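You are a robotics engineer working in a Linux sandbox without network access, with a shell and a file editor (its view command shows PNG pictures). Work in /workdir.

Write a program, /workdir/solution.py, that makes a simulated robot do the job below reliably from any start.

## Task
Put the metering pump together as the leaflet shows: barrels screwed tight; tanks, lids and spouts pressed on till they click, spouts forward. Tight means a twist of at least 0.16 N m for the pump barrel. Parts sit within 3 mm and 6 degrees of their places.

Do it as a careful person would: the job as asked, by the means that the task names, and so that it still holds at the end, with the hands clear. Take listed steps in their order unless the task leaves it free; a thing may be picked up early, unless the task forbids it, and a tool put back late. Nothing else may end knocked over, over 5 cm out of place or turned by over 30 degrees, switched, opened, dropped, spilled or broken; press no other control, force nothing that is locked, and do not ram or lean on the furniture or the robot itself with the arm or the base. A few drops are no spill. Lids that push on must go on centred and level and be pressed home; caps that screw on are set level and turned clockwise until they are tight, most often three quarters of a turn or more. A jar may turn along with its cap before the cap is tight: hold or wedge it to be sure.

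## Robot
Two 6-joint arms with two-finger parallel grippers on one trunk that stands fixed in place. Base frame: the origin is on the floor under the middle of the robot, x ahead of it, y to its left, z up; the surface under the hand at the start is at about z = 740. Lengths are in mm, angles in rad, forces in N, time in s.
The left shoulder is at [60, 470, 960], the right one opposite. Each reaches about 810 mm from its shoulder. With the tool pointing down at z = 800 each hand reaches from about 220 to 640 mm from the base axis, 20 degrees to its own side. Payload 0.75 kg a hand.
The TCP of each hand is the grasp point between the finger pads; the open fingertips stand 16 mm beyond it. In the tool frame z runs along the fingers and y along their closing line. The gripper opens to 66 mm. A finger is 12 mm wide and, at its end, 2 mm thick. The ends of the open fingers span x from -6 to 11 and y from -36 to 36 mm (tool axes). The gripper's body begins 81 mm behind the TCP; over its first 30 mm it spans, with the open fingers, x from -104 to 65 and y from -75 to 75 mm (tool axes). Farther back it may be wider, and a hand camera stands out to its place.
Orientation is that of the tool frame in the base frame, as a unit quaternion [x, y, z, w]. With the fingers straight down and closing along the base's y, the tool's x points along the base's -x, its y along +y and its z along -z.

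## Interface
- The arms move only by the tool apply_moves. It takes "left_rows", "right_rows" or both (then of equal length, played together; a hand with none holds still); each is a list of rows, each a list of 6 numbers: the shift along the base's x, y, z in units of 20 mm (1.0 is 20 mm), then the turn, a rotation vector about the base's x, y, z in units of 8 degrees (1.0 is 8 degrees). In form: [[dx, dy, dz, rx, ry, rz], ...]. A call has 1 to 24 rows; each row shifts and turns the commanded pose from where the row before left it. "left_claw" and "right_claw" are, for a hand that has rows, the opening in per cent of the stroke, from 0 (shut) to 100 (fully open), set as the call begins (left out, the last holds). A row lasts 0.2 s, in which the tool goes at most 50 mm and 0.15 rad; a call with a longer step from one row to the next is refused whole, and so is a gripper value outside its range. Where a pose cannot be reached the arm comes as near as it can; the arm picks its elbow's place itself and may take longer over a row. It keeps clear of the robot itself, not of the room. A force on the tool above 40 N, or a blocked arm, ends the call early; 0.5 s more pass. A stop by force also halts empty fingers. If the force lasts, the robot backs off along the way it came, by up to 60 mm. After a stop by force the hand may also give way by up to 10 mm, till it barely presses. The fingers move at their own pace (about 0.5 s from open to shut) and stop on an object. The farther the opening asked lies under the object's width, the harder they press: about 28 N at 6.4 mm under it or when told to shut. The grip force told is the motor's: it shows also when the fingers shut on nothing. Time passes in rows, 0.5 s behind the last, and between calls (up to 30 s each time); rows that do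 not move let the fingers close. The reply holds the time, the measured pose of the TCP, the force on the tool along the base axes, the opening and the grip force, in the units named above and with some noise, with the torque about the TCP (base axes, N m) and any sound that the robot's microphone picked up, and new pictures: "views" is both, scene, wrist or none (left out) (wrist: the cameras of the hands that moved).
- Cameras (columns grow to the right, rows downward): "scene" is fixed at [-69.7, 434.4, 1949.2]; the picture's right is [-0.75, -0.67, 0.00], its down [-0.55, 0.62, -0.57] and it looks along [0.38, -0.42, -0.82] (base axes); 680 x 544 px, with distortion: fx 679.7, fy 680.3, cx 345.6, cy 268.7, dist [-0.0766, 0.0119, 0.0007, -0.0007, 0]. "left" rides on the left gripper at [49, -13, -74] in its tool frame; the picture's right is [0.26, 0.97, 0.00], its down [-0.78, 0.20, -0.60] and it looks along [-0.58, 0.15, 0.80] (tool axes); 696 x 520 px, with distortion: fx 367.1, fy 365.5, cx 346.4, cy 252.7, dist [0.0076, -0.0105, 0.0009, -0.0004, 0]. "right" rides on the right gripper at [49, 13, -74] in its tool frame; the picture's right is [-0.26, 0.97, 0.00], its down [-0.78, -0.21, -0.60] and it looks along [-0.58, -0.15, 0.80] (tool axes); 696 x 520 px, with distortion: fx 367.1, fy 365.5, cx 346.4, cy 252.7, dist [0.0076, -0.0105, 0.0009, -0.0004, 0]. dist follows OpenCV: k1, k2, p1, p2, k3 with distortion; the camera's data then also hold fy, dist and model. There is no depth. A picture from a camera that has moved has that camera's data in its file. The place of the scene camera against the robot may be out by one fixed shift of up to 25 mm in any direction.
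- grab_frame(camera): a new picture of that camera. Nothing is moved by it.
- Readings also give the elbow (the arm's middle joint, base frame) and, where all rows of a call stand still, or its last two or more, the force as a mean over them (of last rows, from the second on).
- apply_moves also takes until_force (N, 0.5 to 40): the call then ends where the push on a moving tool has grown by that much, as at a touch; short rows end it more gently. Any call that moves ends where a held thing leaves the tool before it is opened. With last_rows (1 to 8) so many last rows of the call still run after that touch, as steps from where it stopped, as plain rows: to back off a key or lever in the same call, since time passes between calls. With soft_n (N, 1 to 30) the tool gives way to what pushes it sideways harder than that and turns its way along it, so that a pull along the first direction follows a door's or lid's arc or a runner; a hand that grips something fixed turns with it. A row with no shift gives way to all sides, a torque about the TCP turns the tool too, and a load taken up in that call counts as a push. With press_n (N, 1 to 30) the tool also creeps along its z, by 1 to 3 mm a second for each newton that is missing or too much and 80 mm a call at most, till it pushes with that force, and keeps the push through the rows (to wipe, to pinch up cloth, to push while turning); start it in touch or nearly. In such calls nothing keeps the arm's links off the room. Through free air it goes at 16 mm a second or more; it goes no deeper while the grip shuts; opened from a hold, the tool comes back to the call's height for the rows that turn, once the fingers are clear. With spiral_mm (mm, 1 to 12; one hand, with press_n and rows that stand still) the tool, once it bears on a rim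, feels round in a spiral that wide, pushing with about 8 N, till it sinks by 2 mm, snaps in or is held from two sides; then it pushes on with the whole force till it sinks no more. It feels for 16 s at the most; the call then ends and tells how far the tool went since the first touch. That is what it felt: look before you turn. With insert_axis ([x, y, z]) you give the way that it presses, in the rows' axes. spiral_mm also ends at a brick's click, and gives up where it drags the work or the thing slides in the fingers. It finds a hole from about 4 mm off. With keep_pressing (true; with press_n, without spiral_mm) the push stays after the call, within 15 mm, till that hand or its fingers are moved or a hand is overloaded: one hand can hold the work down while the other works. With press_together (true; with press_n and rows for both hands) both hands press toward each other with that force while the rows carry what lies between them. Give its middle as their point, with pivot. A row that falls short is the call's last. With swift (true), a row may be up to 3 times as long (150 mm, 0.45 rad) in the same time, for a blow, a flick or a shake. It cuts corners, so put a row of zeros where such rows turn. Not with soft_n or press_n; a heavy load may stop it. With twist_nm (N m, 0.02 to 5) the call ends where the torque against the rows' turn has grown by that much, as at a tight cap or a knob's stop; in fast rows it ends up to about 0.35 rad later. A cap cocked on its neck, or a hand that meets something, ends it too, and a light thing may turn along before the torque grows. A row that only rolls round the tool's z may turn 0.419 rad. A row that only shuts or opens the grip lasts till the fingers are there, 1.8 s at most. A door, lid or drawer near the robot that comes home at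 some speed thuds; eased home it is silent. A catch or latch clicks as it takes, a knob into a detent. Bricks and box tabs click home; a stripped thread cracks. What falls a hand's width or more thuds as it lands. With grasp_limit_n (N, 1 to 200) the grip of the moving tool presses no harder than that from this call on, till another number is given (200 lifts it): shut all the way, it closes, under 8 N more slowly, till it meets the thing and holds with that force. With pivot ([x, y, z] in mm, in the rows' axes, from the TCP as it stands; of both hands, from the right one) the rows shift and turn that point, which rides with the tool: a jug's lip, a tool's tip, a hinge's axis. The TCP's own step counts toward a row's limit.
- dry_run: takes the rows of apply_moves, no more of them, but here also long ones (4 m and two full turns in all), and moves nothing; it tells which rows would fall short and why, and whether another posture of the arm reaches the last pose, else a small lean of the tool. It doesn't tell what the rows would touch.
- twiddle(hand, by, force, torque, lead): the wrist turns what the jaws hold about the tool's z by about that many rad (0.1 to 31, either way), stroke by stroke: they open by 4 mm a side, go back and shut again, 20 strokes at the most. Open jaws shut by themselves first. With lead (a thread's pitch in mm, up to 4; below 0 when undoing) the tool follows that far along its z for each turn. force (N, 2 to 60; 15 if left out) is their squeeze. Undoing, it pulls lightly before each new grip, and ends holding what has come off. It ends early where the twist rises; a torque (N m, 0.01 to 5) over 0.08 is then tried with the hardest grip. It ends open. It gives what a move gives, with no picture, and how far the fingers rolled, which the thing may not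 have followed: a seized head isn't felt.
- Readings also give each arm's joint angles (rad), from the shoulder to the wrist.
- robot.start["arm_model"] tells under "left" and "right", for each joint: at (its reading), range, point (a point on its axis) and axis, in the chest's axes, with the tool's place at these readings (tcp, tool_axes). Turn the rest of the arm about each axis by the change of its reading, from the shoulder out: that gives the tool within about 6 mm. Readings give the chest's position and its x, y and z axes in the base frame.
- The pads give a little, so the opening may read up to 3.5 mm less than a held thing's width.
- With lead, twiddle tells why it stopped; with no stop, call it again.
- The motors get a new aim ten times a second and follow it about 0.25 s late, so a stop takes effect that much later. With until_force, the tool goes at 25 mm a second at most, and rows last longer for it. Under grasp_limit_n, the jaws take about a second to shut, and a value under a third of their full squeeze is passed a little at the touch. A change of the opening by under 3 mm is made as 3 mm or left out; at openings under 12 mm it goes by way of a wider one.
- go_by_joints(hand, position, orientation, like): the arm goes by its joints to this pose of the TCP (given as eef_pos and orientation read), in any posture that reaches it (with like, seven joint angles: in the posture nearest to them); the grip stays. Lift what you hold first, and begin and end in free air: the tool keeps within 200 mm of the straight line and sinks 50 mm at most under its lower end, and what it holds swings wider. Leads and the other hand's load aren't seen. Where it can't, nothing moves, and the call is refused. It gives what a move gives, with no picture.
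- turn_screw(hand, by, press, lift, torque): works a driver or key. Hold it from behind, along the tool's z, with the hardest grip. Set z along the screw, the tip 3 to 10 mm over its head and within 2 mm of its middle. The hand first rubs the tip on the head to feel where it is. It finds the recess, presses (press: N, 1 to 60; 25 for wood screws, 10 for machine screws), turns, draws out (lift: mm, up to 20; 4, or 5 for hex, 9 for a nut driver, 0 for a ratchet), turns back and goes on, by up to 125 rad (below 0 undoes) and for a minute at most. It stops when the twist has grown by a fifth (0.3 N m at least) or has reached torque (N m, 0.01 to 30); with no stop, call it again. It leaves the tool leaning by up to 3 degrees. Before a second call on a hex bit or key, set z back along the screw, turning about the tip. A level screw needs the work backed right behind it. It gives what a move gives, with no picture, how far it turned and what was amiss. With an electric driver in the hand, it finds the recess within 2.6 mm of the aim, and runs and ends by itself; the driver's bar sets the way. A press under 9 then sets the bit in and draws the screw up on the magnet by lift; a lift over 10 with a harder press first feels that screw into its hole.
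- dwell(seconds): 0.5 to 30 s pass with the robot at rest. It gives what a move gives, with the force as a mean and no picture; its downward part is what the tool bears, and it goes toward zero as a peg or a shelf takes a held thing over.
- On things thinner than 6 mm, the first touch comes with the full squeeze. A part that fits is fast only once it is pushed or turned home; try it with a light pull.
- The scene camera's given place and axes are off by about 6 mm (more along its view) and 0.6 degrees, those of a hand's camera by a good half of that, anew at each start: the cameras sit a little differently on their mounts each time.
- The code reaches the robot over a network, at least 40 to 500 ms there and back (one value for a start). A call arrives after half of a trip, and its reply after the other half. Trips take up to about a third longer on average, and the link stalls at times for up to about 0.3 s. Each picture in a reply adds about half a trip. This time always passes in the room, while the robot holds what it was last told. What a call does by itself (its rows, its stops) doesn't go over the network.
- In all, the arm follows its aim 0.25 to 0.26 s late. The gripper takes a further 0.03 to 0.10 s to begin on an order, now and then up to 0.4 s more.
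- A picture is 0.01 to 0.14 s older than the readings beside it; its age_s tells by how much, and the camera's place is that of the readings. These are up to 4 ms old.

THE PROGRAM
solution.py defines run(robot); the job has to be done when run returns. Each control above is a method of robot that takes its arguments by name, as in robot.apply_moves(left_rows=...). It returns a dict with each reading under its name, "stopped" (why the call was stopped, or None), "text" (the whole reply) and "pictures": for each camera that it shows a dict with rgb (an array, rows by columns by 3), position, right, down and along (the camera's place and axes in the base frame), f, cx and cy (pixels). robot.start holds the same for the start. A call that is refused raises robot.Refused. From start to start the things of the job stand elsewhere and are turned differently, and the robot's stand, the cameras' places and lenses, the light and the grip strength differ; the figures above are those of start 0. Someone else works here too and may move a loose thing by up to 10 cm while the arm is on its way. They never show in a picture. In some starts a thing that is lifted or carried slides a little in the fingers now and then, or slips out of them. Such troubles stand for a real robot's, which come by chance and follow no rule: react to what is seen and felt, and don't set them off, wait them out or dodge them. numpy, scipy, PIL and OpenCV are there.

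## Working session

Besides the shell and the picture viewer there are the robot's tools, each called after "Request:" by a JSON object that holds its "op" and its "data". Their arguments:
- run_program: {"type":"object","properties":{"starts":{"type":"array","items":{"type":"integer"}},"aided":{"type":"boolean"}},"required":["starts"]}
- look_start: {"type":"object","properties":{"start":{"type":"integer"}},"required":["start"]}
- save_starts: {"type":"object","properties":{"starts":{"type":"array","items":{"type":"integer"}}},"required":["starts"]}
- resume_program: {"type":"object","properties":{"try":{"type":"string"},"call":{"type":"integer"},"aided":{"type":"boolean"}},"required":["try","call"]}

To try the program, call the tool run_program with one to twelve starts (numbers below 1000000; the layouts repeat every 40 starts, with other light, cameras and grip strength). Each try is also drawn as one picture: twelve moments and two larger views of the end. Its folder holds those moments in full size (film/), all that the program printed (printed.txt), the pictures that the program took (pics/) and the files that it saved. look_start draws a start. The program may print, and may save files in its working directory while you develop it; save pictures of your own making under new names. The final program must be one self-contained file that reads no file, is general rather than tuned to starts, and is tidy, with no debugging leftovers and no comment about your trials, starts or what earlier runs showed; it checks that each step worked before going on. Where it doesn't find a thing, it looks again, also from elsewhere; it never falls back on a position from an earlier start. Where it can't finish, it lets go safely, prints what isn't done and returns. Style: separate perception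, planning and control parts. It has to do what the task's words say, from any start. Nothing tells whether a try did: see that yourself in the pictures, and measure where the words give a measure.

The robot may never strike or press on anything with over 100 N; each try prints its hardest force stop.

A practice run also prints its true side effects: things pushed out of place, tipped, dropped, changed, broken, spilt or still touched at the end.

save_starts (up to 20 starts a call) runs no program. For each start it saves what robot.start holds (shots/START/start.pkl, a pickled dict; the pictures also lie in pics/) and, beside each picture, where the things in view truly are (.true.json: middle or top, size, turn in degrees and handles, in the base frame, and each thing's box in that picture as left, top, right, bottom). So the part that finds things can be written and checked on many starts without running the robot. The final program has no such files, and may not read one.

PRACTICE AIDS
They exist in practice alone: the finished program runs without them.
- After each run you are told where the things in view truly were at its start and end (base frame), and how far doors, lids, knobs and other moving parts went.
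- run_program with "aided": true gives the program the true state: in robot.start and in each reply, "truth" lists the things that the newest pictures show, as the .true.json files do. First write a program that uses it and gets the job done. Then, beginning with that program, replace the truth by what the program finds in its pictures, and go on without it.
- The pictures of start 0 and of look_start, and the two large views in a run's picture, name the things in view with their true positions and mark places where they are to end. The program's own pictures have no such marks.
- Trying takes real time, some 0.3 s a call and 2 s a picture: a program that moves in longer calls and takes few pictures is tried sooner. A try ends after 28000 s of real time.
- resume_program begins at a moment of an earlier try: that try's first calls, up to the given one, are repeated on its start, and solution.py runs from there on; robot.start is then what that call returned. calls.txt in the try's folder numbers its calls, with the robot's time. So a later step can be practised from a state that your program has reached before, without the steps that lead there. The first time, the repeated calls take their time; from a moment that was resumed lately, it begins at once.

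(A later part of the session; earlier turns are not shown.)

Request:
{"op": "run_program", "data": {"starts": [122,123,124,125,126,127,128,129,130,131]}}

```text
start 122: the program ran to its end; ended at 1930 s after 967 calls; force stops 0; side effects: none; picture: runs/034_start122/film.png
truly, at the start (base frame, mm): strainer middle [409.0, -164.0, 767.0], turned -113.0 degrees; piston middle [370.0, -150.0, 795.0], turned 90.0 degrees; strainer middle [614.0, -289.0, 767.0], turned 89.0 degrees; piston middle [370.0, -210.0, 795.0], turned 90.0 degrees; yoke middle [470.0, 380.0, 770.0], turned -90.0 degrees; resin tank middle [623.0, 222.0, 797.0], turned -147.0 degrees; tank lid middle [541.0, 389.0, 759.0], turned -13.0 degrees; pump barrel middle [398.0, 249.0, 779.0], turned 36.0 degrees; spout middle [364.0, 420.0, 785.0], turned -90.0 degrees; hardener tank middle [535.0, -118.0, 797.0], turned -46.0 degrees; tank lid middle [458.0, -339.0, 759.0], turned -51.0 degrees; pump barrel middle [509.0, -203.0, 779.0], turned -23.0 degrees; spout middle [385.0, 349.0, 785.0], turned 37.0 degrees; pump base middle [435.0, 50.0, 770.0], turned -90.0 degrees; green carrying board middle [470.0, 50.0, 751.0], turned -90.0 degrees
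truly, at the end (base frame, mm): piston middle [417.0, 95.0, 836.0], turned 0.0 degrees; piston middle [417.0, 5.0, 836.0], turned 105.0 degrees; yoke middle [418.0, 50.0, 885.0], turned -90.0 degrees; resin tank middle [487.0, 95.0, 828.0], turned -163.0 degrees; tank lid middle [487.0, 95.0, 878.0], turned -28.0 degrees; pump barrel middle [417.0, 95.0, 809.0], turned 36.0 degrees; spout middle [346.0, 71.0, 815.0], turned -90.0 degrees; hardener tank middle [487.0, 5.0, 828.0], turned -60.0 degrees; tank lid middle [487.0, 5.0, 878.0], turned -126.0 degrees; pump barrel middle [417.0, 5.0, 809.0], turned 22.0 degrees; spout middle [346.0, 30.0, 815.0], turned -91.0 degrees
The metering pump is assembled.

start 123: the program ran to its end; ended at 2023 s after 990 calls; force stops 0; side effects: none; picture: runs/034_start123/film.png
truly, at the start (base frame, mm): strainer middle [563.0, -119.0, 767.0], turned -152.0 degrees; piston middle [420.0, -150.0, 795.0], turned 90.0 degrees; strainer middle [564.0, -89.0, 767.0], turned -45.0 degrees; piston middle [420.0, -210.0, 795.0], turned 90.0 degrees; yoke middle [485.0, 374.0, 770.0], turned -95.0 degrees; resin tank middle [610.0, 260.0, 797.0], turned -90.0 degrees; tank lid middle [599.0, 380.0, 759.0], turned -112.0 degrees; pump barrel middle [407.0, 228.0, 779.0], turned 157.0 degrees; spout middle [694.0, 423.0, 785.0], turned 114.0 degrees; hardener tank middle [482.0, -219.0, 797.0], turned -51.0 degrees; tank lid middle [565.0, -262.0, 759.0], turned -152.0 degrees; pump barrel middle [486.0, -336.0, 779.0], turned -78.0 degrees; spout middle [402.0, 428.0, 785.0], turned -122.0 degrees; pump base middle [485.0, 50.0, 770.0], turned -90.0 degrees; green carrying board middle [520.0, 50.0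, 751.0], turned -90.0 degrees
truly, at the end (base frame, mm): piston middle [467.0, 95.0, 836.0], turned -12.0 degrees; piston middle [467.0, 5.0, 836.0], turned 59.0 degrees; yoke middle [468.0, 49.0, 885.0], turned -90.0 degrees; resin tank middle [537.0, 94.0, 828.0], turned -121.0 degrees; tank lid middle [537.0, 94.0, 878.0], turned -172.0 degrees; pump barrel middle [467.0, 95.0, 809.0], turned 173.0 degrees; spout middle [396.0, 29.0, 815.0], turned -89.0 degrees; hardener tank middle [537.0, 4.0, 828.0], turned -127.0 degrees; tank lid middle [537.0, 4.0, 878.0], turned 147.0 degrees; pump barrel middle [467.0, 5.0, 809.0], turned -49.0 degrees; spout middle [396.0, 70.0, 815.0], turned -91.0 degrees
Setback: the red barrel is no longer where it was.
Setback: the spout has slid in the fingers.
Setback: the spout is no longer where it was.
The metering pump is assembled.

start 124: the program ran to its end; ended at 2395 s after 1135 calls; force stops 0; side effects: none; picture: runs/034_start124/film.png
truly, at the start (base frame, mm): strainer middle [555.0, -265.0, 767.0], turned 143.0 degrees; piston middle [370.0, -100.0, 795.0], turned 90.0 degrees; strainer middle [594.0, -256.0, 767.0], turned 145.0 degrees; piston middle [370.0, -160.0, 795.0], turned 90.0 degrees; yoke middle [529.0, 481.0, 770.0], turned -48.0 degrees; resin tank middle [400.0, 273.0, 797.0], turned -27.0 degrees; tank lid middle [557.0, 346.0, 759.0], turned 78.0 degrees; pump barrel middle [686.0, 292.0, 757.0], turned 85.0 degrees; spout middle [396.0, 494.0, 785.0], turned -108.0 degrees; hardener tank middle [615.0, -63.0, 797.0], turned -28.0 degrees; tank lid middle [649.0, -199.0, 756.0], turned 131.0 degrees; pump barrel middle [563.0, -202.0, 779.0], turned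 71.0 degrees; spout middle [440.0, 345.0, 785.0], turned 98.0 degrees; pump base middle [435.0, 100.0, 770.0], turned -90.0 degrees; green carrying board middle [470.0, 100.0, 751.0], turned -90.0 degrees
truly, at the end (base frame, mm): piston middle [418.0, 146.0, 836.0], turned 104.0 degrees; piston middle [418.0, 56.0, 836.0], turned 150.0 degrees; yoke middle [418.0, 100.0, 885.0], turned -90.0 degrees; resin tank middle [488.0, 146.0, 828.0], turned -28.0 degrees; tank lid middle [488.0, 146.0, 878.0], turned 48.0 degrees; pump barrel middle [418.0, 146.0, 809.0], turned -166.0 degrees; spout middle [347.0, 121.0, 815.0], turned -90.0 degrees; hardener tank middle [488.0, 56.0, 828.0], turned -13.0 degrees; tank lid middle [488.0, 56.0, 878.0], turned 178.0 degrees; pump barrel middle [418.0, 56.0, 809.0], turned 131.0 degrees; spout middle [347.0, 80.0, 815.0], turned -90.0 degrees
Setback: the strainer is no longer where it was.
Setback: the red lid did not go home.
Setback: the spout has slid in the fingers.
Setback: the spout has slid in the fingers.
Setback: the left arm was stopped (stopped in row 24 (left hand): the held thing left the tool; the commanded pose is now the measured one).
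Setback: the spout slipped out of the fingers.
The metering pump is assembled.

start 125: the program ran to its end; ended at 1712 s after 879 calls; force stops 0; side effects: none; picture: runs/034_start125/film.png
truly, at the start (base frame, mm): strainer middle [395.0, -67.0, 767.0], turned -76.0 degrees; piston middle [320.0, -50.0, 795.0], turned 90.0 degrees; strainer middle [457.0, -234.0, 767.0], turned -53.0 degrees; piston middle [320.0, -110.0, 795.0], turned 90.0 degrees; yoke middle [452.0, 451.0, 770.0], turned -19.0 degrees; resin tank middle [559.0, 363.0, 797.0], turned -156.0 degrees; tank lid middle [563.0, 480.0, 759.0], turned -4.0 degrees; pump barrel middle [416.0, 327.0, 779.0], turned 138.0 degrees; spout middle [346.0, 531.0, 785.0], turned -113.0 degrees; hardener tank middle [399.0, -179.0, 797.0], turned -55.0 degrees; tank lid middle [542.0, -205.0, 759.0], turned -85.0 degrees; pump barrel middle [382.0, -105.0, 779.0], turned -4.0 degrees; spout middle [341.0, 380.0, 785.0], turned -40.0 degrees; pump base middle [385.0, 150.0, 770.0], turned -90.0 degrees; green carrying board middle [420.0, 150.0, 751.0], turned -90.0 degrees; pump leaflet middle [714.0, 63.0, 873.0], turned -88.0 degrees
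truly, at the end (base frame, mm): piston middle [367.0, 195.0, 836.0], turned 105.0 degrees; piston middle [367.0, 105.0, 836.0], turned 104.0 degrees; yoke middle [367.0, 151.0, 885.0], turned -90.0 degrees; resin tank middle [437.0, 195.0, 828.0], turned -172.0 degrees; tank lid middle [437.0, 195.0, 878.0], turned -49.0 degrees; pump barrel middle [367.0, 195.0, 809.0], turned 138.0 degrees; spout middle [296.0, 171.0, 815.0], turned -90.0 degrees; hardener tank middle [437.0, 105.0, 828.0], turned -145.0 degrees; tank lid middle [437.0, 105.0, 878.0], turned 35.0 degrees; pump barrel middle [367.0, 105.0, 809.0], turned 162.0 degrees; spout middle [296.0, 130.0, 815.0], turned -91.0 degrees
Setback: the spout has slid in the fingers.
The metering pump is assembled.

start 126: the program ran to its end; ended at 1179 s after 488 calls; force stops 0; side effects: pump strainer1 is still touched; picture: runs/034_start126/film.png
truly, at the start (base frame, mm): strainer middle [649.0, -234.0, 767.0], turned -20.0 degrees; piston middle [420.0, -250.0, 795.0], turned 90.0 degrees; strainer middle [709.0, -262.0, 746.0], turned 91.0 degrees; piston middle [420.0, -310.0, 795.0], turned 90.0 degrees; yoke middle [676.0, 321.0, 770.0], turned -93.0 degrees; resin tank middle [609.0, 148.0, 797.0], turned -170.0 degrees; tank lid middle [509.0, 292.0, 759.0], turned 107.0 degrees; pump barrel middle [424.0, 148.0, 779.0], turned 58.0 degrees; spout middle [408.0, 301.0, 785.0], turned -170.0 degrees; hardener tank middle [654.0, -411.0, 797.0], turned 100.0 degrees; tank lid middle [517.0, -325.0, 759.0], turned 23.0 degrees; pump barrel middle [552.0, -445.0, 779.0], turned -51.0 degrees; spout middle [473.0, 218.0, 785.0], turned 82.0 degrees; pump base middle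 [485.0, -50.0, 770.0], turned -90.0 degrees; green carrying board middle [520.0, -50.0, 751.0], turned -90.0 degrees
truly, at the end (base frame, mm): strainer middle [537.0, -5.0, 797.0], turned 10.0 degrees; piston middle [420.0, -250.0, 795.0], turned 90.0 degrees; strainer middle [714.0, -262.0, 787.0], turned 91.0 degrees; piston middle [420.0, -310.0, 795.0], turned 90.0 degrees; yoke middle [676.0, 321.0, 770.0], turned -93.0 degrees; resin tank middle [609.0, 148.0, 797.0], turned -170.0 degrees; tank lid middle [509.0, 292.0, 759.0], turned 107.0 degrees; pump barrel middle [467.0, -5.0, 809.0], turned 104.0 degrees; spout middle [408.0, 301.0, 785.0], turned -170.0 degrees; hardener tank middle [654.0, -411.0, 797.0], turned 100.0 degrees; tank lid middle [517.0, -325.0, 759.0], turned 23.0 degrees; pump barrel middle [467.0, -95.0, 809.0], turned 26.0 degrees; spout middle [473.0, 218.0, 785.0], turned 82.0 degrees; pump leaflet middle [842.0, -19.0, 873.0], turned -86.0 degrees; green carrying board middle [520.0, -50.0, 751.0], turned -90.0 degrees; pump base middle [485.0, -50.0, 770.0], turned -90.0 degrees
Setback: the strainer is no longer where it was.
Setback: there is no place within reach for the strainer.
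Setback: there is no place within reach for the strainer.
Setback: there is no place within reach for the strainer.
Setback: there is no place within reach for the strainer.
Setback: there is no place within reach for the strainer.
Setback: there is no place within reach for the strainer.
Setback: there is no place within reach for the strainer.
Setback: there is no place within reach for the strainer.
Giving up: there is no place within reach for the strainer.
Setback: there is no place within reach for the strainer.
Setback: there is no place within reach for the strainer.
Setback: there is no place within reach for the strainer.
Setback: there is no place within reach for the strainer.
Not mounted: strainer, resin tank, hardener tank, blue lid, red lid, blue piston, red piston, yoke, spout, spout.

start 127: the program ran to its end; ended at 1816 s after 994 calls; force stops 0; side effects: none; picture: runs/034_start127/film.png
truly, at the start (base frame, mm): strainer middle [546.0, -376.0, 767.0], turned -170.0 degrees; piston middle [420.0, -200.0, 795.0], turned 90.0 degrees; strainer middle [515.0, -136.0, 767.0], turned 125.0 degrees; piston middle [420.0, -260.0, 795.0], turned 90.0 degrees; yoke middle [520.0, 368.0, 770.0], turned -74.0 degrees; resin tank middle [630.0, 188.0, 797.0], turned 96.0 degrees; tank lid middle [642.0, 397.0, 759.0], turned 52.0 degrees; pump barrel middle [518.0, 177.0, 779.0], turned -44.0 degrees; spout middle [668.0, 316.0, 785.0], turned -76.0 degrees; hardener tank middle [625.0, -179.0, 797.0], turned -104.0 degrees; tank lid middle [602.0, -348.0, 759.0], turned -178.0 degrees; pump barrel middle [531.0, -297.0, 779.0], turned 172.0 degrees; spout middle [491.0, 256.0, 785.0], turned 25.0 degrees; pump base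 middle [485.0, 0.0, 770.0], turned -90.0 degrees; green carrying board middle [520.0, 0.0, 751.0], turned -90.0 degrees
truly, at the end (base frame, mm): piston middle [467.0, 45.0, 836.0], turned 46.0 degrees; piston middle [467.0, -45.0, 836.0], turned 104.0 degrees; yoke middle [467.0, 0.0, 885.0], turned -90.0 degrees; resin tank middle [537.0, 45.0, 828.0], turned 65.0 degrees; tank lid middle [537.0, 45.0, 878.0], turned 4.0 degrees; pump barrel middle [467.0, 45.0, 809.0], turned -29.0 degrees; spout middle [396.0, -20.0, 815.0], turned -90.0 degrees; hardener tank middle [537.0, -45.0, 828.0], turned -88.0 degrees; tank lid middle [537.0, -45.0, 878.0], turned -103.0 degrees; pump barrel middle [467.0, -45.0, 809.0], turned -143.0 degrees; spout middle [396.0, 20.0, 815.0], turned -88.0 degrees
Setback: the blue lid is no longer where it was.
The metering pump is assembled.

start 128: the program ran to its end; ended at 2173 s after 1285 calls; force stops 1, the hardest at 40 N; side effects: none; picture: runs/034_start128/film.png
truly, at the start (base frame, mm): strainer middle [586.0, -241.0, 767.0], turned -167.0 degrees; piston middle [520.0, -250.0, 795.0], turned 90.0 degrees; strainer middle [657.0, -402.0, 767.0], turned -49.0 degrees; piston middle [520.0, -310.0, 795.0], turned 90.0 degrees; yoke middle [734.0, 344.0, 770.0], turned 167.0 degrees; resin tank middle [543.0, 153.0, 797.0], turned -144.0 degrees; tank lid middle [604.0, 247.0, 759.0], turned -127.0 degrees; pump barrel middle [725.0, 147.0, 779.0], turned 52.0 degrees; spout middle [768.0, 217.0, 785.0], turned 100.0 degrees; hardener tank middle [609.0, -309.0, 797.0], turned 36.0 degrees; tank lid middle [581.0, -386.0, 759.0], turned 171.0 degrees; pump barrel middle [772.0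, -303.0, 779.0], turned -44.0 degrees; spout middle [594.0, 328.0, 785.0], turned -120.0 degrees
truly, at the end (base frame, mm): piston middle [567.0, -6.0, 836.0], turned 44.0 degrees; piston middle [565.0, -96.0, 836.0], turned 75.0 degrees; yoke middle [567.0, -51.0, 885.0], turned 89.0 degrees; resin tank middle [637.0, -7.0, 829.0], turned 125.0 degrees; tank lid middle [637.0, -7.0, 879.0], turned 142.0 degrees; pump barrel middle [567.0, -6.0, 809.0], turned 63.0 degrees; spout middle [495.0, -30.0, 815.0], turned -91.0 degrees; hardener tank middle [635.0, -97.0, 828.0], turned 19.0 degrees; tank lid middle [635.0, -97.0, 878.0], turned 95.0 degrees; pump barrel middle [565.0, -96.0, 809.0], turned 30.0 degrees; spout middle [495.0, -70.0, 815.0], turned -91.0 degrees
Setback: a place is out of the right arm's reach.
The metering pump is assembled.

start 129: the program ran to its end; ended at 2137 s after 1044 calls; force stops 0; side effects: none; picture: runs/034_start129/film.png
truly, at the start (base frame, mm): strainer middle [493.0, -216.0, 767.0], turned -179.0 degrees; piston middle [470.0, -250.0, 795.0], turned 90.0 degrees; strainer middle [504.0, -397.0, 767.0], turned -29.0 degrees; piston middle [470.0, -310.0, 795.0], turned 90.0 degrees; yoke middle [579.0, 312.0, 770.0], turned -84.0 degrees; resin tank middle [681.0, 122.0, 797.0], turned -21.0 degrees; tank lid middle [707.0, 323.0, 759.0], turned -11.0 degrees; pump barrel middle [514.0, 122.0, 779.0], turned 59.0 degrees; spout middle [464.0, 320.0, 785.0], turned -90.0 degrees; hardener tank middle [593.0, -313.0, 797.0], turned 175.0 degrees; tank lid middle [630.0, -382.0, 759.0], turned 176.0 degrees; pump barrel middle [715.0, -389.0, 779.0], turned -172.0 degrees; spout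 middle [511.0, 246.0, 785.0], turned -172.0 degrees; pump base middle [535.0, -50.0, 770.0], turned -90.0 degrees; green carrying board middle [570.0, -50.0, 751.0], turned -90.0 degrees
truly, at the end (base frame, mm): piston middle [517.0, -5.0, 836.0], turned 59.0 degrees; piston middle [516.0, -94.0, 836.0], turned 89.0 degrees; yoke middle [516.0, -50.0, 885.0], turned 91.0 degrees; resin tank middle [586.0, -5.0, 829.0], turned -35.0 degrees; tank lid middle [586.0, -5.0, 879.0], turned 5.0 degrees; pump barrel middle [517.0, -5.0, 809.0], turned 44.0 degrees; spout middle [446.0, -29.0, 815.0], turned -90.0 degrees; hardener tank middle [587.0, -95.0, 828.0], turned 159.0 degrees; tank lid middle [587.0, -95.0, 878.0], turned 161.0 degrees; pump barrel middle [517.0, -95.0, 809.0], turned -135.0 degrees; spout middle [446.0, -70.0, 815.0], turned -90.0 degrees
Setback: the right arm was stopped (stopped in row 7 (right hand): the held thing left the tool; the commanded pose is now the measured one).
Setback: the red barrel slipped out of the fingers.
Setback: the yoke is no longer where it was.
The metering pump is assembled.

start 130: the program ran to its end; ended at 2171 s after 1086 calls; force stops 0; side effects: none; picture: runs/034_start130/film.png
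truly, at the start (base frame, mm): strainer middle [421.0, -465.0, 767.0], turned -1.0 degrees; piston middle [370.0, -300.0, 795.0], turned 90.0 degrees; strainer middle [497.0, -380.0, 767.0], turned -77.0 degrees; piston middle [370.0, -360.0, 795.0], turned 90.0 degrees; yoke middle [477.0, 200.0, 770.0], turned 101.0 degrees; resin tank middle [632.0, 92.0, 797.0], turned 140.0 degrees; tank lid middle [591.0, 240.0, 759.0], turned -9.0 degrees; pump barrel middle [354.0, 77.0, 779.0], turned -168.0 degrees; spout middle [381.0, 269.0, 785.0], turned -63.0 degrees; hardener tank middle [718.0, -420.0, 762.0], turned 93.0 degrees; tank lid middle [490.0, -264.0, 759.0], turned 62.0 degrees; pump barrel middle [680.0, -267.0, 755.0], turned -85.0 degrees; spout middle [386.0, 135.0, 785.0], turned -74.0 degrees; pump base middle [435.0, -100.0, 770.0], turned -90.0 degrees; green carrying board middle [470.0, -100.0, 751.0], turned -90.0 degrees
truly, at the end (base frame, mm): piston middle [416.0, -56.0, 836.0], turned 150.0 degrees; piston middle [417.0, -146.0, 836.0], turned 122.0 degrees; yoke middle [416.0, -101.0, 885.0], turned 91.0 degrees; resin tank middle [486.0, -56.0, 828.0], turned 110.0 degrees; tank lid middle [486.0, -56.0, 878.0], turned 22.0 degrees; pump barrel middle [416.0, -56.0, 809.0], turned -152.0 degrees; spout middle [345.0, -81.0, 815.0], turned -90.0 degrees; hardener tank middle [487.0, -146.0, 828.0], turned 162.0 degrees; tank lid middle [487.0, -146.0, 878.0], turned 62.0 degrees; pump barrel middle [417.0, -146.0, 809.0], turned -13.0 degrees; spout middle [345.0, -122.0, 815.0], turned -90.0 degrees; teal t-shirt middle [707.0, 568.0, 786.0], its own corners (two of the hem, then the upper outer ends) [[712.0, 596.0, 786.0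], [614.0, 558.0, 741.0], [690.0, 594.0, 741.0], [780.0, 449.0, 741.0]], the middle of its top edge [695.0, 539.0, 747.0], 12% lying open
Setback: the yoke has slid in the fingers.
Setback: the yoke has slid in the fingers.
The metering pump is assembled.

start 131: the program ran to its end; ended at 2073 s after 995 calls; force stops 0; side effects: none; picture: runs/034_start131/film.png
truly, at the start (base frame, mm): strainer middle [535.0, -241.0, 767.0], turned -155.0 degrees; piston middle [370.0, -300.0, 795.0], turned 90.0 degrees; strainer middle [419.0, -279.0, 767.0], turned 93.0 degrees; piston middle [370.0, -360.0, 795.0], turned 90.0 degrees; yoke middle [453.0, 258.0, 770.0], turned -114.0 degrees; resin tank middle [592.0, 89.0, 797.0], turned -145.0 degrees; tank lid middle [560.0, 210.0, 759.0], turned 90.0 degrees; pump barrel middle [502.0, 86.0, 779.0], turned 111.0 degrees; spout middle [564.0, 284.0, 785.0], turned 49.0 degrees; hardener tank middle [435.0, -375.0, 797.0], turned 116.0 degrees; tank lid middle [573.0, -476.0, 759.0], turned -16.0 degrees; pump barrel middle [684.0, -371.0, 755.0], turned 98.0 degrees; spout middle [360.0, 114.0, 785.0], turned -12.0 degrees; pump base middle [435.0, -100.0, 770.0], turned -90.0 degrees; green carrying board middle [470.0, -100.0, 751.0], turned -90.0 degrees
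truly, at the end (base frame, mm): piston middle [417.0, -55.0, 836.0], turned 105.0 degrees; piston middle [417.0, -144.0, 836.0], turned 120.0 degrees; yoke middle [416.0, -100.0, 885.0], turned 90.0 degrees; resin tank middle [487.0, -55.0, 828.0], turned -144.0 degrees; tank lid middle [487.0, -55.0, 878.0], turned -15.0 degrees; pump barrel middle [417.0, -55.0, 809.0], turned 129.0 degrees; spout middle [346.0, -79.0, 815.0], turned -90.0 degrees; hardener tank middle [487.0, -145.0, 828.0], turned 131.0 degrees; tank lid middle [487.0, -145.0, 878.0], turned 15.0 degrees; pump barrel middle [417.0, -145.0, 809.0], turned 174.0 degrees; spout middle [346.0, -120.0, 815.0], turned -90.0 degrees; teal t-shirt middle [707.0, 568.0, 786.0], its own corners (two of the hem, then the upper outer ends) [[712.0, 596.0, 786.0], [614.0, 558.0, 741.0], [690.0, 594.0, 741.0], [780.0, 449.0, 741.0]], the middle of its top edge [695.0, 539.0, 747.0], 12% lying open
Setback: the spout has slid in the fingers.
The metering pump is assembled.
```

View /workdir/runs/034_start126/film.png

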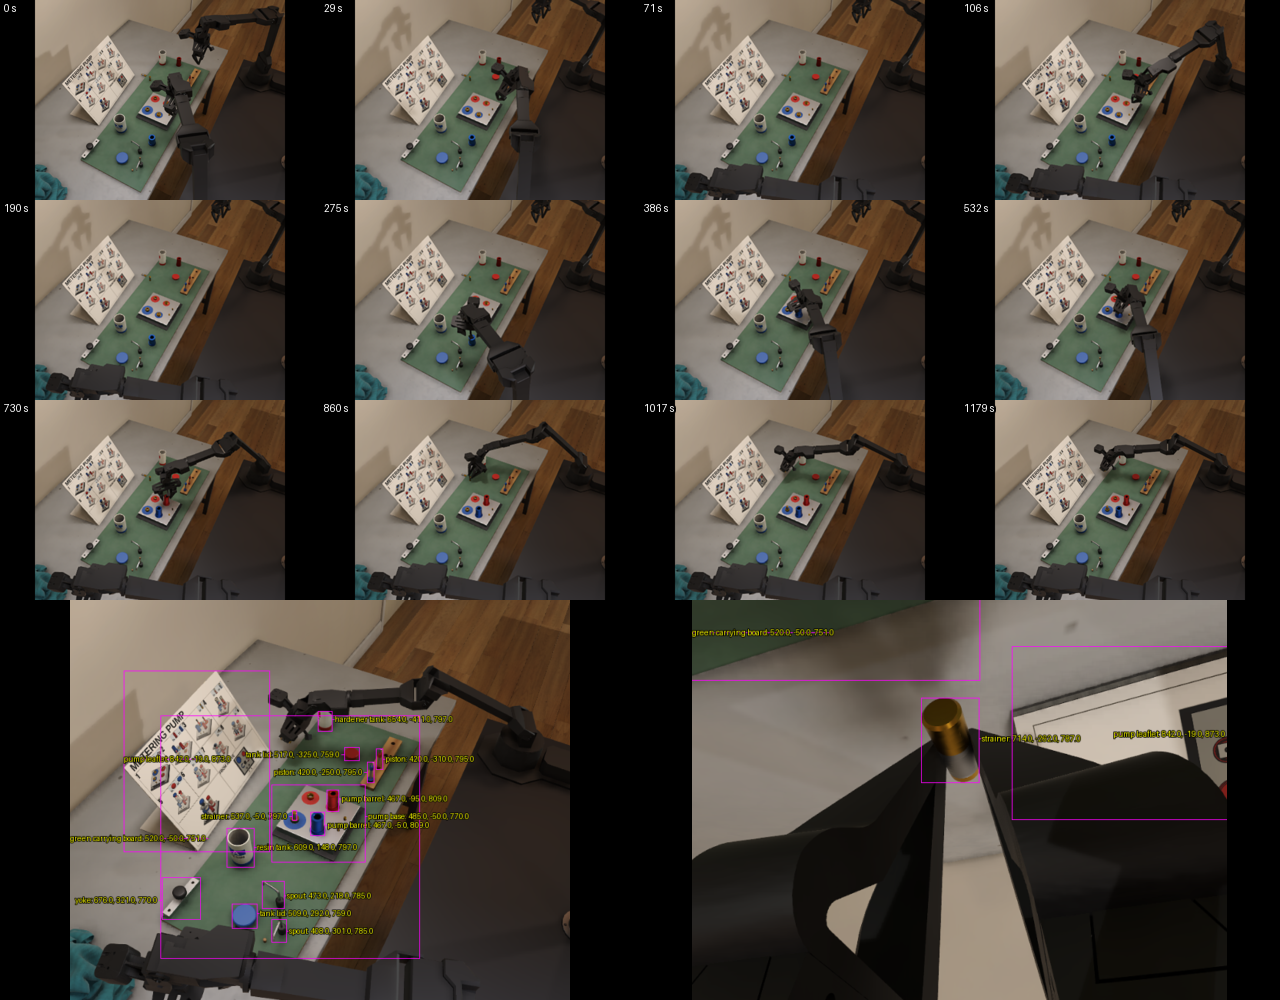

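```bash
cd /workdir && ls runs/034_start126 && tail -60 runs/034_start126/calls.txt | cut -c1-200; wc -l src/*.py; cat src/k_job.py
```

```text
calls.txt
film
film.png
pics
printed.txt
solution.py
429 877.5 s apply_moves
430 879.0 s apply_moves
431 879.8 s apply_moves
432 881.9 s apply_moves
433 883.9 s apply_moves
434 886.0 s apply_moves
435 887.9 s apply_moves
436 889.7 s apply_moves
437 891.6 s apply_moves
438 893.5 s apply_moves
439 895.3 s apply_moves
440 897.2 s apply_moves
441 898.1 s apply_moves
442 899.0 s apply_moves
443 899.8 s apply_moves
444 900.7 s apply_moves
445 901.5 s apply_moves
446 902.4 s apply_moves
447 903.3 s apply_moves
448 904.1 s apply_moves
449 905.0 s apply_moves
450 906.3 s apply_moves
451 907.6 s apply_moves
452 909.6 s apply_moves
453 910.5 s apply_moves
454 914.3 s apply_moves
455 915.5 s apply_moves
456 916.4 s apply_moves
457 919.5 s apply_moves
458 920.4 s apply_moves
459 925.7 s apply_moves
460 926.5 s apply_moves
461 931.2 s apply_moves
462 932.1 s apply_moves
463 934.9 s apply_moves
464 935.8 s apply_moves
465 954.3 s apply_moves
466 955.2 s apply_moves
467 956.6 s apply_moves
468 959.2 s apply_moves
469 960.0 s apply_moves
470 961.5 s apply_moves
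471 963.1 s apply_moves
472 964.6 s apply_moves
473 965.9 s apply_moves
474 967.0 s apply_moves
475 967.8 s apply_moves
476 970.2 s apply_moves
477 971.1 s apply_moves
478 994.4 s apply_moves
479 1016.6 s apply_moves
480 1040.0 s apply_moves
481 1062.2 s apply_moves
482 1078.9 s apply_moves
483 1095.8 s apply_moves
484 1112.6 s apply_moves
485 1129.2 s apply_moves
486 1146.3 s apply_moves
487 1162.4 s apply_moves
488 1179.3 s apply_moves
   112 src/a_geometry.py
   114 src/b2_kit.py
   107 src/b_shapes.py
    91 src/c2_world.py
   289 src/c_vision.py
    90 src/d2_tracking.py
   239 src/d_finding.py
   102 src/e_kinematics.py
   305 src/f2_plan.py
   179 src/f_space.py
   158 src/g_control.py
   158 src/h_hands.py
   161 src/i_lookout.py
   281 src/j_fitter.py
   127 src/k_job.py
  2513 total
from j_fitter import *
# =============================================================================================
# The job
# =============================================================================================

MOST_LEGS, MOST_SETBACKS, MOST_DEAD_ENDS, TRIES_WITH_ONE_GRASP = 140, 35, 7, 4


class Job:
    def __init__(self, robot):
        self.world = World()
        self.hands = Hands(robot, self.world)
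        self.lookout = Lookout(robot, self.hands, self.world)
        self.fitter = Fitter(self.hands, self.world)
        self.goal, self.tries, self.visit = None, 0, None

    def assemble(self):
        """Works through the leaflet, one leg of one part's way at a time."""
        self.lookout.survey()
        setbacks, dead_ends, troubled = 0, 0, False
        for _ in range(MOST_LEGS):
            trace('leg') #dev
            try:
                if troubled:
                    troubled = False
                    self.hands.get_clear()
                self._take_stock()
                if not self.world.open_steps():
                    return self.lookout.check_pump()
                if self.hands.part:
                    self._put_down()
                else:
                    self._pick_up()
                dead_ends = 0
            except Trouble as trouble:
                print(f"Setback: {trouble}.")
                trace('TROUBLE', trouble) #dev
                setbacks, troubled = setbacks + 1, True
                if self.visit:
                    self.visit.arm.failed.append(self.visit.tool)
                else:
                    dead_ends += 1
                if setbacks > MOST_SETBACKS or dead_ends > MOST_DEAD_ENDS:
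                    raise

    def _take_stock(self):
        self.visit = None
        if self.world.base_astray:
            self.lookout.find_base_again()
        for arm in self.hands.arms:
            while arm.pops:
                self.world.loosen(arm.pops.pop()[:3, 3])

    def _choose(self):
        """The part to move next and its way. The seat that is harder to reach is filled first."""
        world, arms = self.world, self.hands.arms
        tasks = world.open_steps()[0]
        self.lookout.find_missing([part for part in world.parts if part.last is not None
                                   or any(part.kind is kind for kind, _ in tasks)])
        middle = np.mean([arm.kinematics.shoulder[1, 3] for arm in arms]) - world.base[1, 3]
        first = -1 if tasks[0][0] is SPOUT or middle < 0 else 1
        kind, side = min(tasks, key=lambda task: -first * task[1])
        parts = [part for part in world.loose_parts() if part.kind is kind]
        if not parts:
            raise Trouble(f"the {kind.name} was not found")
        parts = [part for part in parts if np.linalg.norm((part.pose - world.seat(kind, side))[:3, 3]) < 15] or parts
        seat = seat_station(world, parts[0], side)
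        options = [(part, way) for part in parts if (way := plan_way(arms, world, part, seat))]
        options = options or [option for part in parts if (option := plan_room(arms, world, part, seat))]
        if not options:
            for part in parts:
                part.lose()
            raise Trouble(f"the {kind.name} cannot be brought to its place")
        return min(options, key=lambda option: option[1].cost)

    def _pick_up(self):
        part, way = self._choose()
        trace('=====', part.kind.name, way.visits[-1].station.side, round(way.cost, 1), [(v.arm.hand, round(math.degrees(math.atan2(-v.grasp.tool[2, 0], -v.grasp.tool[2, 2]))), v.grasp.width, v.pose[:3, 3].astype(int).tolist()) for v in way.visits]) #dev
        self.goal, self.tries = way.visits[-1].station, 0
        self.visit = way.visits[0]
        self.lookout.inspect(part, self.visit)
        if not self.world.in_thread(part.kind, part.pose):
            return self.hands.take(part, self.visit)
        seat = way.visits[-1]
        self.hands.grip(part, replace(seat, pose=pose(part.pose[:3, 3], seat.pose[:3, :3])))
        self.fitter.fasten(seat.pose, seat.station.side)

    def _put_down(self):
        """Leaves the held part at its goal or on the way there; at any rest if that has failed too often."""
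        hands, world, way = self.hands, self.world, None
        held = hands.arm, hands.grasp
        self.tries += 1
        if self.goal and self.tries <= TRIES_WITH_ONE_GRASP:
            goal = self.goal if self.goal.side is None else seat_station(world, hands.part, self.goal.side)
            way = plan_way(hands.arms, world, hands.part, goal, held)
        way = way or plan_rest(hands.arms, world, hands.part, hands.held_pose[:3, 3], held)
        if not way:
            raise Trouble(f"there is no place within reach for the {hands.part.kind.name}")
        trace('  --> ', way.visits[1].station.side, way.visits[1].pose[:3, 3], round(way.cost, 1)) #dev
        self.visit = way.visits[1]
        self.fitter.leave(self.visit)

    def finish(self):
        """Sets down what is still held, takes the hands away and tells what is not done."""
        self.goal = None
        for _ in range(4):
            try:
                self.hands.get_clear()
                if self.hands.part:
                    self._put_down()
                self.hands.park()
                break
            except Trouble as trouble:
                print(f"Setback: {trouble}.")
        missing = [kind.name for step in self.world.open_steps() for kind, _ in step]
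        print(f"Not mounted: {', '.join(missing)}." if missing else "The metering pump is assembled.")


def run(robot):
    job = Job(robot)
    trace('job', job) #dev
    try:
        job.assemble()
    except Trouble as trouble:
        print(f"Giving up: {trouble}.")
    finally:
        job.finish()
```

```bash
cd /workdir && cat src/f2_plan.py src/h_hands.py
```

```text
from f_space import *
# =============================================================================================
# Planning: grasps and transfers
# =============================================================================================

FULL_OPENING, PAD_MIDDLE, GRAZE = 66.0, 2.5, 3.0
RESCUE_COST = 10.0
LEAST_SWING = math.radians(45)      # of a stroke that screws a barrel in
TURNS = np.array([pose(R=rot_z(angle)) for angle in np.radians(np.arange(0, 360, 15))])


@dataclass(eq=False)
class Grasp:
    tool: np.ndarray        # in the part's frame
    pads: np.ndarray        # where they press, in tool axes
    width: float
    opening: float          # of the fingers on their way to and from the part
    back: np.ndarray        # how the open hand draws back to be clear of the part, in tool axes
    cost: float
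    rescue: bool = False    # with the fingertips, which may graze the ground; only to bring a fallen part to a rest

    def standoff(self, tool):
        return tool @ pose(self.back)


@dataclass(eq=False)
class Station:
    """Where a part can be taken or left, in any of some poses that are as good as one another."""
    poses: np.ndarray
    lift: float             # how far straight up the part has to go from there
    swing: float = 0.0      # how far clockwise the hand has to be able to turn it there
    cost: float = 0.0
    side: int = None        # of the pump, if this is a seat

    def stages(self, part_poses, grasp_tools):
        """The tool's poses while it holds the part here."""
        tools = part_poses @ grasp_tools
        turns = np.linspace(0, -self.swing, 4)[1:] if self.swing else []
        return [tools, pose(Z * self.lift) @ tools] + [part_poses @ pose(R=rot_z(a)) @ grasp_tools for a in turns]


def same_poses(kind, T):
    """The poses that cannot be told from one."""
    return T @ (TURNS if kind.round else TURNS[::12] if kind is YOKE else TURNS[:1])


def seat_station(world, part, side):
    kind, seat = part.kind, world.seat(part.kind, side)
    lift = Space(world.bodies(part)).lift(kind.shape, seat, kind.entry + 9)
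    return Station(same_poses(kind, seat), lift, LEAST_SWING * (kind.family == "barrel"), side=side)


def rest_stations(world, part, ups):
    """Where a part can be left for a while on the free board, with one of some directions up."""
    kind, space, spots = part.kind, Space(world.bodies(part)), []
    for up in ups:
        if up is Z:
            step, attitudes = (48, kind.resting(Z, 30)) if kind is SPOUT else (32, kind.resting(Z, 20)[:9])
            spots += itertools.product(range(-117, 180, step), range(-288, 289, step), attitudes)
        else:
            spots += itertools.product(range(-70, 150, 70), range(-315, 316, 70), kind.resting(up, 30))
    poses = (shifted(attitude, [x, y, 0]) for x, y, attitude in spots)
    return [Station(same_poses(kind, T), 20, cost=2 + (tilt_of(T) > 1 or kind.family == "piston")) for T in poses
            if (np.abs(move(T, kind.shape.surface)[:, :2] - [35, 0]) < [160, 430]).all()
            and space.part_clearance(kind.shape, shifted(T, Z * 19)) > 13.5]


def steady_ups(kind, T):
    """A part may be left upright and, if it is not upright now, on its nearest side."""
    side = max((up for up in kind.ups if abs(up[2]) < 0.5), key=lambda up: T[2, :3] @ up)
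    return [Z] if tilt_of(T) < 0.7 else [Z, side]


def way_back(points, least, directions):
    """An opening, and a shift in one of some directions, that free the hand from a part's points; or None."""
    for opening, direction in itertools.product(np.minimum(least + np.array([0, 3, 8, 16]), FULL_OPENING), directions):
        for distance in range(0, 130, 10):
            gap = min(hand_distances(points - direction * distance, opening))
            if gap > 18:
                return opening, direction * distance
            if gap < 3.5:
                break
    return None


def sight_cost(kind, azimuth, pitch):
    """The camera sees a held part best from below, and a spout's turn when its outlet is near but not in front."""
    cost = pitch ** 2 + 1.5 * min(max(-pitch, 0), 0.6)
    if kind is SPOUT:
        cost += 3 * math.sin(azimuth) ** 2 + 3 * (math.cos(azimuth) > 0.7 and -0.1 < pitch < 0.55)
    return cost


def grasps_at(kind, height, width, depth, play, azimuths, pitches, cost):
    """The grasps at one place of a part, with the fingers closing across its axis, that the hand has room for."""
    surface, pads = kind.shape.surface, np.array([PAD_MIDDLE, 0, depth])
    blurred = surface if kind.round else np.vstack([surface @ rot_z(-0.06), surface @ rot_z(0.06)])
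    for azimuth, pitch in itertools.product(np.radians([0] if kind.round else azimuths), np.radians(pitches)):
        attitude = hand_attitudes([azimuth], [pitch])[0]
        tool = pose(Z * height - attitude @ pads, attitude)
        fingers, palm = hand_distances(move(inverse(tool), blurred), width)
        directions = [unit(-attitude[:, 2] * [1, 0, 1]) @ attitude] * (math.cos(azimuth) > 0.9) + [-Z]
        if fingers > -0.8 and palm > 6 and (way := way_back(move(inverse(tool), surface), width + play, directions)):
            yield Grasp(tool, pads, width, *way, cost + sight_cost(kind, azimuth, pitch))


@functools.cache
def grasps_of(kind):
    azimuths = [-11, -6, 6, 11, *range(0, 360, 15)]
    pitches = ([*range(-170, 181, 10), 35, 45, 55] if kind.round
               else [-45, -30, -15, 0, 15, 25, 35, 42, 50, 60, 75, 90, 110, 125])
    return [grasp for rank, grip in enumerate(kind.grips)
            for grasp in grasps_at(kind, *grip, kind.play, azimuths, pitches, 0.5 * rank)]


@functools.cache
def rescues_of(kind):
    pitches = [*range(30, 151, 15), *range(-150, -29, 15)] if kind.round else range(30, 151, 20)
    return [replace(grasp, rescue=True) for rank, place in enumerate(kind.rescues)
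            for grasp in grasps_at(kind, *place, 15.5, 8, range(0, 360, 15), pitches, RESCUE_COST + rank)]


def reach_costs(kinematics, station, grasps):
    """For each grasp and each pose of the station, how awkward it is to reach (inf if it cannot be)."""
    stages = station.stages(station.poses[None], np.array([grasp.tool for grasp in grasps])[:, None])
    stages.append(stages[0] @ np.array([pose(grasp.back) for grasp in grasps])[:, None])
    postures = kinematics.solve(np.array(stages))
    lowest = (stages[0][..., 2, :3] @ PALM.corners.T).min(-1) + stages[0][..., 2, 3]
    steady = (np.abs(postures - postures[0]) < 1.2 + station.swing).all((0, 3))
    fit = np.array([[station.side is None or not grasp.rescue] for grasp in grasps])
    return np.where(fit & steady & (lowest > TABLE_TOP), posture_cost(postures).max(0), np.inf)


def crowding_cost(kinematics, space, stages):
    """How tight it is for the hand in some poses, each with an opening (inf if it would touch)."""
    cost = 0.0
    for tool, opening in stages:
        q, (fingers, palm) = kinematics.solve(tool), space.hand_clearances(tool, opening)
        palm = min(palm, deck_gap(q) + 4)
        if fingers < 2 or palm < 7 or space.forearm_clearance(*kinematics.links(q)[1:]) < 10:
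            return np.inf
        cost = max(cost, ramp(-fingers, -8, 0) + 2 * ramp(-palm, -20, -5))
    return cost


@dataclass
class Visit:
    """An arm with a grasp at a station."""
    arm: object
    grasp: Grasp
    station: Station
    pose: np.ndarray        # of the part

    @property
    def tool(self):
        return self.pose @ self.grasp.tool

    @property
    def stages(self):
        """The poses that the hand goes through here, with its widest opening in each."""
        tool, lifted, *swung = self.station.stages(self.pose, self.grasp.tool)
        wide = shifted(tool, Z * GRAZE * self.grasp.rescue), self.grasp.standoff(tool), *swung
        return [(T, self.grasp.opening) for T in wide] + [(lifted, self.grasp.width)]

    @property
    def failures(self):
        """How often a step went wrong with this hand in nearly the same pose."""
        nearly = np.repeat([25, 0.3], 3)
        return sum(np.linalg.norm(difference(self.tool, tool) / nearly) < 1 for tool in self.arm.failed)

    def clearance(self, space):
        kinematics = self.arm.kinematics
        return min(space.clearance(kinematics, kinematics.solve(tool), opening) for tool, opening in self.stages)


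@dataclass
class Way:
    visits: list            # taking and leaving, in turn
    cost: float


class Transfer:
    """Finds how to bring a part to a goal, setting it down on the way where one grasp will not do."""

    def __init__(self, arms, grasps, space, held=None):
        self.space, self.held = space, held
        self.grasps = {arm: grasps + ([held[1]] if held and held[0] is arm else []) for arm in arms}
        self.holds = [(arm, grasp) for arm in arms for grasp in self.grasps[arm]]
        self.grasp_costs = np.array([grasp.cost for _, grasp in self.holds])
        self.stations, self.costs, self.best, self.checked = [], [], np.zeros((0, len(self.holds))), set()

    def plan(self, start, goal, find_rests):
        """The part's best way, or None. The longer it searches, the more a better way has to gain."""
        self._add([start, goal])
        if self.held:
            self.best[0] = [0 if hold == self.held else np.inf for hold in self.holds]
        best = Way([], np.inf)
        for stops in range(3):
            if best.cost < 4.5 * stops:
                break
            if stops == 1:
                self._add(find_rests())
            gain = 0.0
            while (chain := self._cheapest_chain(stops, best.cost - gain)):
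                cost, links = chain
                cost += sum(self._confirm(*link) for link in links[bool(self.held):])
                if cost < best.cost:
                    best = Way([self._visit(*link) for link in links], cost)
                gain += 0.004
        return best if best.visits else None

    def _add(self, stations):
        costs = [np.vstack([reach_costs(arm.kinematics, station, grasps) for arm, grasps in self.grasps.items()])
                 for station in stations]
        self.stations += stations
        self.costs += costs
        self.best = np.vstack([self.best] + [cost.min(1) for cost in costs])

    def _cheapest_chain(self, stops, limit):
        """Its cost as far as it is known, and pairs of indices (station, hold) for each taking and leaving."""
        rests = self.best[2:]
        if stops and not len(rests):
            return None
        to_go, levels = self.best[1] + self.grasp_costs, []
        for _ in range(stops):
            leave = rests + to_go
            arrive = rests + (leave.min(1) + [station.cost for station in self.stations[2:]])[:, None]
            levels.insert(0, (arrive, leave))
            to_go = arrive.min(0) + self.grasp_costs
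        hold = (self.best[0] + to_go).argmin()
        cost, links = self.best[0][hold] + to_go[hold], [(0, hold)]
        for arrive, leave in levels:
            rest = arrive[:, hold].argmin()
            links += [(rest + 2, hold), (rest + 2, hold := leave[rest].argmin())]
        return (cost, links + [(1, hold)]) if cost < limit else None

    def _visit(self, station, hold):
        place = self.stations[station]
        return Visit(*self.holds[hold], place, place.poses[self.costs[station][hold].argmin()])

    def _confirm(self, station, hold):
        """Adds crowding and failures to the cheapest ways to make a visit; gives how much its cost has risen."""
        costs, before = self.costs[station][hold], self.best[station, hold]
        while (key := (station, hold, costs.argmin())) not in self.checked and np.isfinite(costs.min()):
            self.checked.add(key)
            visit = self._visit(station, hold)
            costs[key[2]] += 0.7 * visit.failures ** 2 + crowding_cost(visit.arm.kinematics, self.space, visit.stages)
        self.best[station, hold] = costs.min()
        return costs.min() - before if np.isfinite(before) else np.inf


def plan_way(arms, world, part, goal, held=None, ignoring=(), direct=False):
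    """The best way to a goal for a part that stands somewhere or is held by (arm, grasp); or None."""
    kind, space = part.kind, Space(world.bodies(part, *ignoring))
    now = held[0].tool @ inverse(held[1].tool) if held else part.pose
    start = Station(same_poses(kind, now), space.lift(kind.shape, now, 25))
    grasps = grasps_of(kind) + (rescues_of(kind) if not held and tilt_of(now) > 0.5 else [])
    return Transfer(arms, grasps, space, held).plan(
        start, goal, lambda: [] if direct else rest_stations(world, part, steady_ups(kind, now)))


def plan_rest(arms, world, part, near, held=None, suits=lambda station: True):
    """The best way to one of the suitable rests that are nearest to a point; or None.

    A held part that cannot be brought to a steady pose is put down as it hangs.
    """
    now = held[0].tool @ inverse(held[1].tool) if held else part.pose
    for ups in [steady_ups(part.kind, now)] + [[now[2, :3]]] * bool(held):
        stations = sorted(rest_stations(world, part, ups), key=lambda rest: np.linalg.norm(rest.poses[0, :3, 3] - near))
        ways = (plan_way(arms, world, part, station, held, direct=True) for station in stations if suits(station))
        if found := list(itertools.islice(filter(None, ways), 20)):
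            return min(found, key=lambda way: way.cost)
    return None


def plan_room(arms, world, part, goal):
    """The loose part that is most in another's way, and a way for it to a rest where it is not; or None."""
    loose = [other for other in world.loose_parts() if other is not part and other.kind.family != "piston"]
    wanted = plan_way(arms, world, part, goal, ignoring=loose)
    if not wanted or not loose:
        return None

    def room(shape, T):
        space = Space([(shape, T)])
        return min(min(visit.clearance(space), space.part_clearance(part.kind.shape, visit.pose))
                   for visit in wanted.visits)

    blocker = min(loose, key=lambda other: room(*other.body))
    way = plan_rest(arms, world, blocker, blocker.centre, suits=lambda s: room(blocker.kind.shape, s.poses[0]) > 30)
    return way and (blocker, way)


def socket_viewpoint(kinematics, view, hover, opening, load, supports, bodies, mouth):
    """A tool pose above or beside a hovering one, from which most of a socket shows past the held part."""
    space, best = Space(bodies), (-np.inf, shifted(hover, 16 * Z))
    out = unit(-hover[:3, 0] * [1, 1, 0])
    for up, ahead, aside in itertools.product((16, 45), (0, -25, 25, -50, 50), (0, -45, 45)):
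        shift = ahead * out + aside * np.cross(Z, out)
        tools = [shifted(hover, up * Z + share * shift) for share in (0, 0.5, 1)]
        postures = kinematics.solve(np.array(tools))
        if in_range(postures).all() and min(space.clearance(kinematics, q, opening, load) for q in postures) > 16:
            others = bodies + [(load[0], tools[-1] @ load[1])]
            shows = outline_near(view, tools[-1] @ kinematics.mount, supports, others, mouth)
            best = max(best, (shows * (1 - (up + np.linalg.norm(shift)) / 170), tools[-1]), key=itemgetter(0))
    return best[1]
from g_control import *
# =============================================================================================
# Control: taking, carrying and leaving parts
# =============================================================================================


class Hands:
    """Both arms, of which one works at a time while the other is parked."""

    def __init__(self, robot, world):
        self.arms, self.world = [Arm(robot, hand) for hand in ("left", "right")], world
        self.arm = None         # the one that is not parked
        self.part = None        # what it holds
        self.planned = None     # the grasp as it was planned
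        self.anchor = None      # as it was last measured against something that the part stood on
        self.grasp = None       # and as it was last seen

    @property
    def hold(self):
        """The held part's pose in tool axes."""
        return inverse(self.grasp.tool)

    @property
    def load(self):
        return (self.part.kind.shape, self.hold) if self.part else None

    @property
    def held_pose(self):
        return self.arm.tool @ self.hold

    def travel(self, arm, posture, opening=None):
        """Takes an arm to a posture along a clear way. Empty fingers are set to an opening first."""
        if not in_range(posture, -0.04):
            raise Trouble(f"a place is out of the {arm.hand} arm's reach")
        if self.arm not in (None, arm):
            self.park()
        self.arm, space = arm, Space(self.world.bodies())
        if opening and abs(opening - arm.opening) > 2:
            arm.set_opening(opening)

        def route_between(start, end):
            return route(arm.kinematics, space, start, end, arm.opening, self.load)

        way = route_between(arm.q, posture)
        if way is None:
            halves = route_between(arm.q, arm.parked), route_between(arm.parked, posture)
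            if None in halves:
                raise Trouble(f"there is no clear way for the {arm.hand} arm")
            way = halves[0] + halves[1]
        arm.follow(np.vstack([sweep(*leg) for leg in zip([arm.q, *way], way)]))
        self.check_grip()

    def park(self):
        if self.arm:
            self.travel(self.arm, self.arm.parked)
        self.arm = None

    def look_at(self, arm, target, distance, turn=0.0, pitch=0.0):
        """A view of a target from above the loose parts, or None if the arm cannot get one."""
        posture = viewpoint(arm.kinematics, Space(self.world.bodies()), target, distance, FULL_OPENING,
                            self.load if arm is self.arm else None, math.radians(turn), math.radians(pitch))
        if posture is None:
            return None
        self.travel(arm, posture)
        if not self.part and arm.opening < FULL_OPENING - 3:
            arm.set_opening(FULL_OPENING)
        return arm.look()

    def grip(self, part, visit):
        """Shuts the fingers on a part where it is now seen to be."""
        arm, grasp, world = visit.arm, visit.grasp, self.world
        spin = inverse(part.pose) @ visit.pose
        self.travel(arm, arm.kinematics.solve(grasp.standoff(visit.tool)), grasp.opening)
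        tilt = rocking(part.pose)
        fit, merit = refit(arm.look(), part, world.bodies(part), [6, 6, 0.8], [tilt, tilt, 4])
        if merit is not None and merit < 0.22 and not part.found_again:
            part.lose()
            raise Trouble(f"the {part.kind.name} is no longer where it was")
        part.pose = fit.pose @ spin
        tool = part.pose @ grasp.tool
        if np.linalg.norm((grasp.standoff(tool) - arm.tool)[:3, 3]) > 2:
            arm.glide(grasp.standoff(tool))
        arm.glide(tool @ pose(unit(grasp.back) * 5), step=10)
        arm.glide(tool, step=3)
        trace('   reached', difference(arm.tool, tool) * [1, 1, 1, 57, 57, 57]) #dev
        miss = np.linalg.norm((tool - arm.tool)[:3, 3])
        if miss > 8:
            arm.glide(grasp.standoff(tool))
            for other in world.loose_parts(part.centre, 130):
                other.lose()
            raise Trouble(f"something is in the way to the {part.kind.name}")
        if miss > 2:
            arm.settle(tool, grasp.pads, 1.2)
        arm.set_opening(0)
        trace('   shut', arm.opening, grasp.width, arm.squeeze, difference(arm.tool, tool) * [1, 1, 1, 57, 57, 57]) #dev
        if not -4 < arm.opening - grasp.width < 2:
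            arm.set_opening(grasp.opening)
            arm.glide(grasp.standoff(tool))
            part.lose()
            raise Trouble(f"the fingers did not shut on the {part.kind.name}")
        hold = inverse(arm.tool) @ part.pose
        middle = move(hold, Z * ((grasp.pads - hold[:3, 3]) @ hold[:3, 2]))
        hold = shifted(turned(hold, align(hold[:3, 2], unit(hold[:3, 2] * [1, 0, 1])), middle), -Y * middle[1])
        self.part, self.planned, part.pose = part, grasp, None
        self.grasp = self.anchor = replace(grasp, tool=inverse(hold))
        self.measure_hold(arm.look(), self.held_pose[2, 3], 0.8)

    def take(self, part, visit):
        self.grip(part, visit)
        self.arm.glide(shifted(self.arm.tool, Z * visit.station.lift), step=5)
        self.arm.pops.clear()
        self.watch()

    def check_grip(self):
        if self.part and not -4.5 < self.arm.opening - self.grasp.width < 6:
            part, self.part.last, self.part = self.part, move(self.held_pose, self.part.kind.shape.centre), None
            raise Trouble(f"the {part.kind.name} slipped out of the fingers")

    def watch(self):
        """Sees how the part sits in the fingers now and gives the view. A slide has to show before two backgrounds."""
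        arm = self.arm
        for second in (False, True):
            if second:
                arm.glide(shifted(arm.tool, Z * 18))
            view = arm.look()
            self.check_grip()
            fit, moved = fit_held(view, self.part.kind, arm.tool @ inverse(self.anchor.tool),
                                  arm.tool @ pose(self.grasp.pads), self.world.bodies())
            self.grasp = replace(self.grasp, tool=inverse(fit.pose) @ arm.tool)
            if not moved:
                return view
        self.anchor = self.grasp
        return view

    def measure_hold(self, view, height, doubt):
        """The same, and better, while the part stands at a known height."""
        fit = fit_standing(view, self.part.kind, self.held_pose, height, doubt, self.world.bodies())
        trace('   standing', round(fit.share, 2), round(fit.found), difference(fit.pose, self.held_pose) * [1, 1, 1, 57, 57, 57]) #dev
        if fit.share > 0.2:
            self.grasp = self.anchor = replace(self.grasp, tool=inverse(fit.pose) @ self.arm.tool)

    def let_go(self):
        """Opens the fingers and draws back from the part."""
        arm, part = self.arm, self.part
        part.pose, self.part = self.held_pose, None
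        arm.set_opening(self.grasp.opening)
        arm.glide(self.grasp.standoff(arm.tool))

    def get_clear(self):
        """After a step went wrong, lets go of a held part that is fast, or lifts it out of whatever it may be in."""
        if self.part and (self.part.mounted or self.world.in_thread(self.part.kind, self.held_pose)):
            self.let_go()
        self.check_grip()
        if self.part:
            shape, T, space = self.part.kind.shape, self.held_pose, Space(self.world.bodies())
            if space.part_clearance(shape, T) < 8:
                self.arm.glide(shifted(self.arm.tool, Z * space.lift(shape, T, 15)), step=4)
            self.watch()
```

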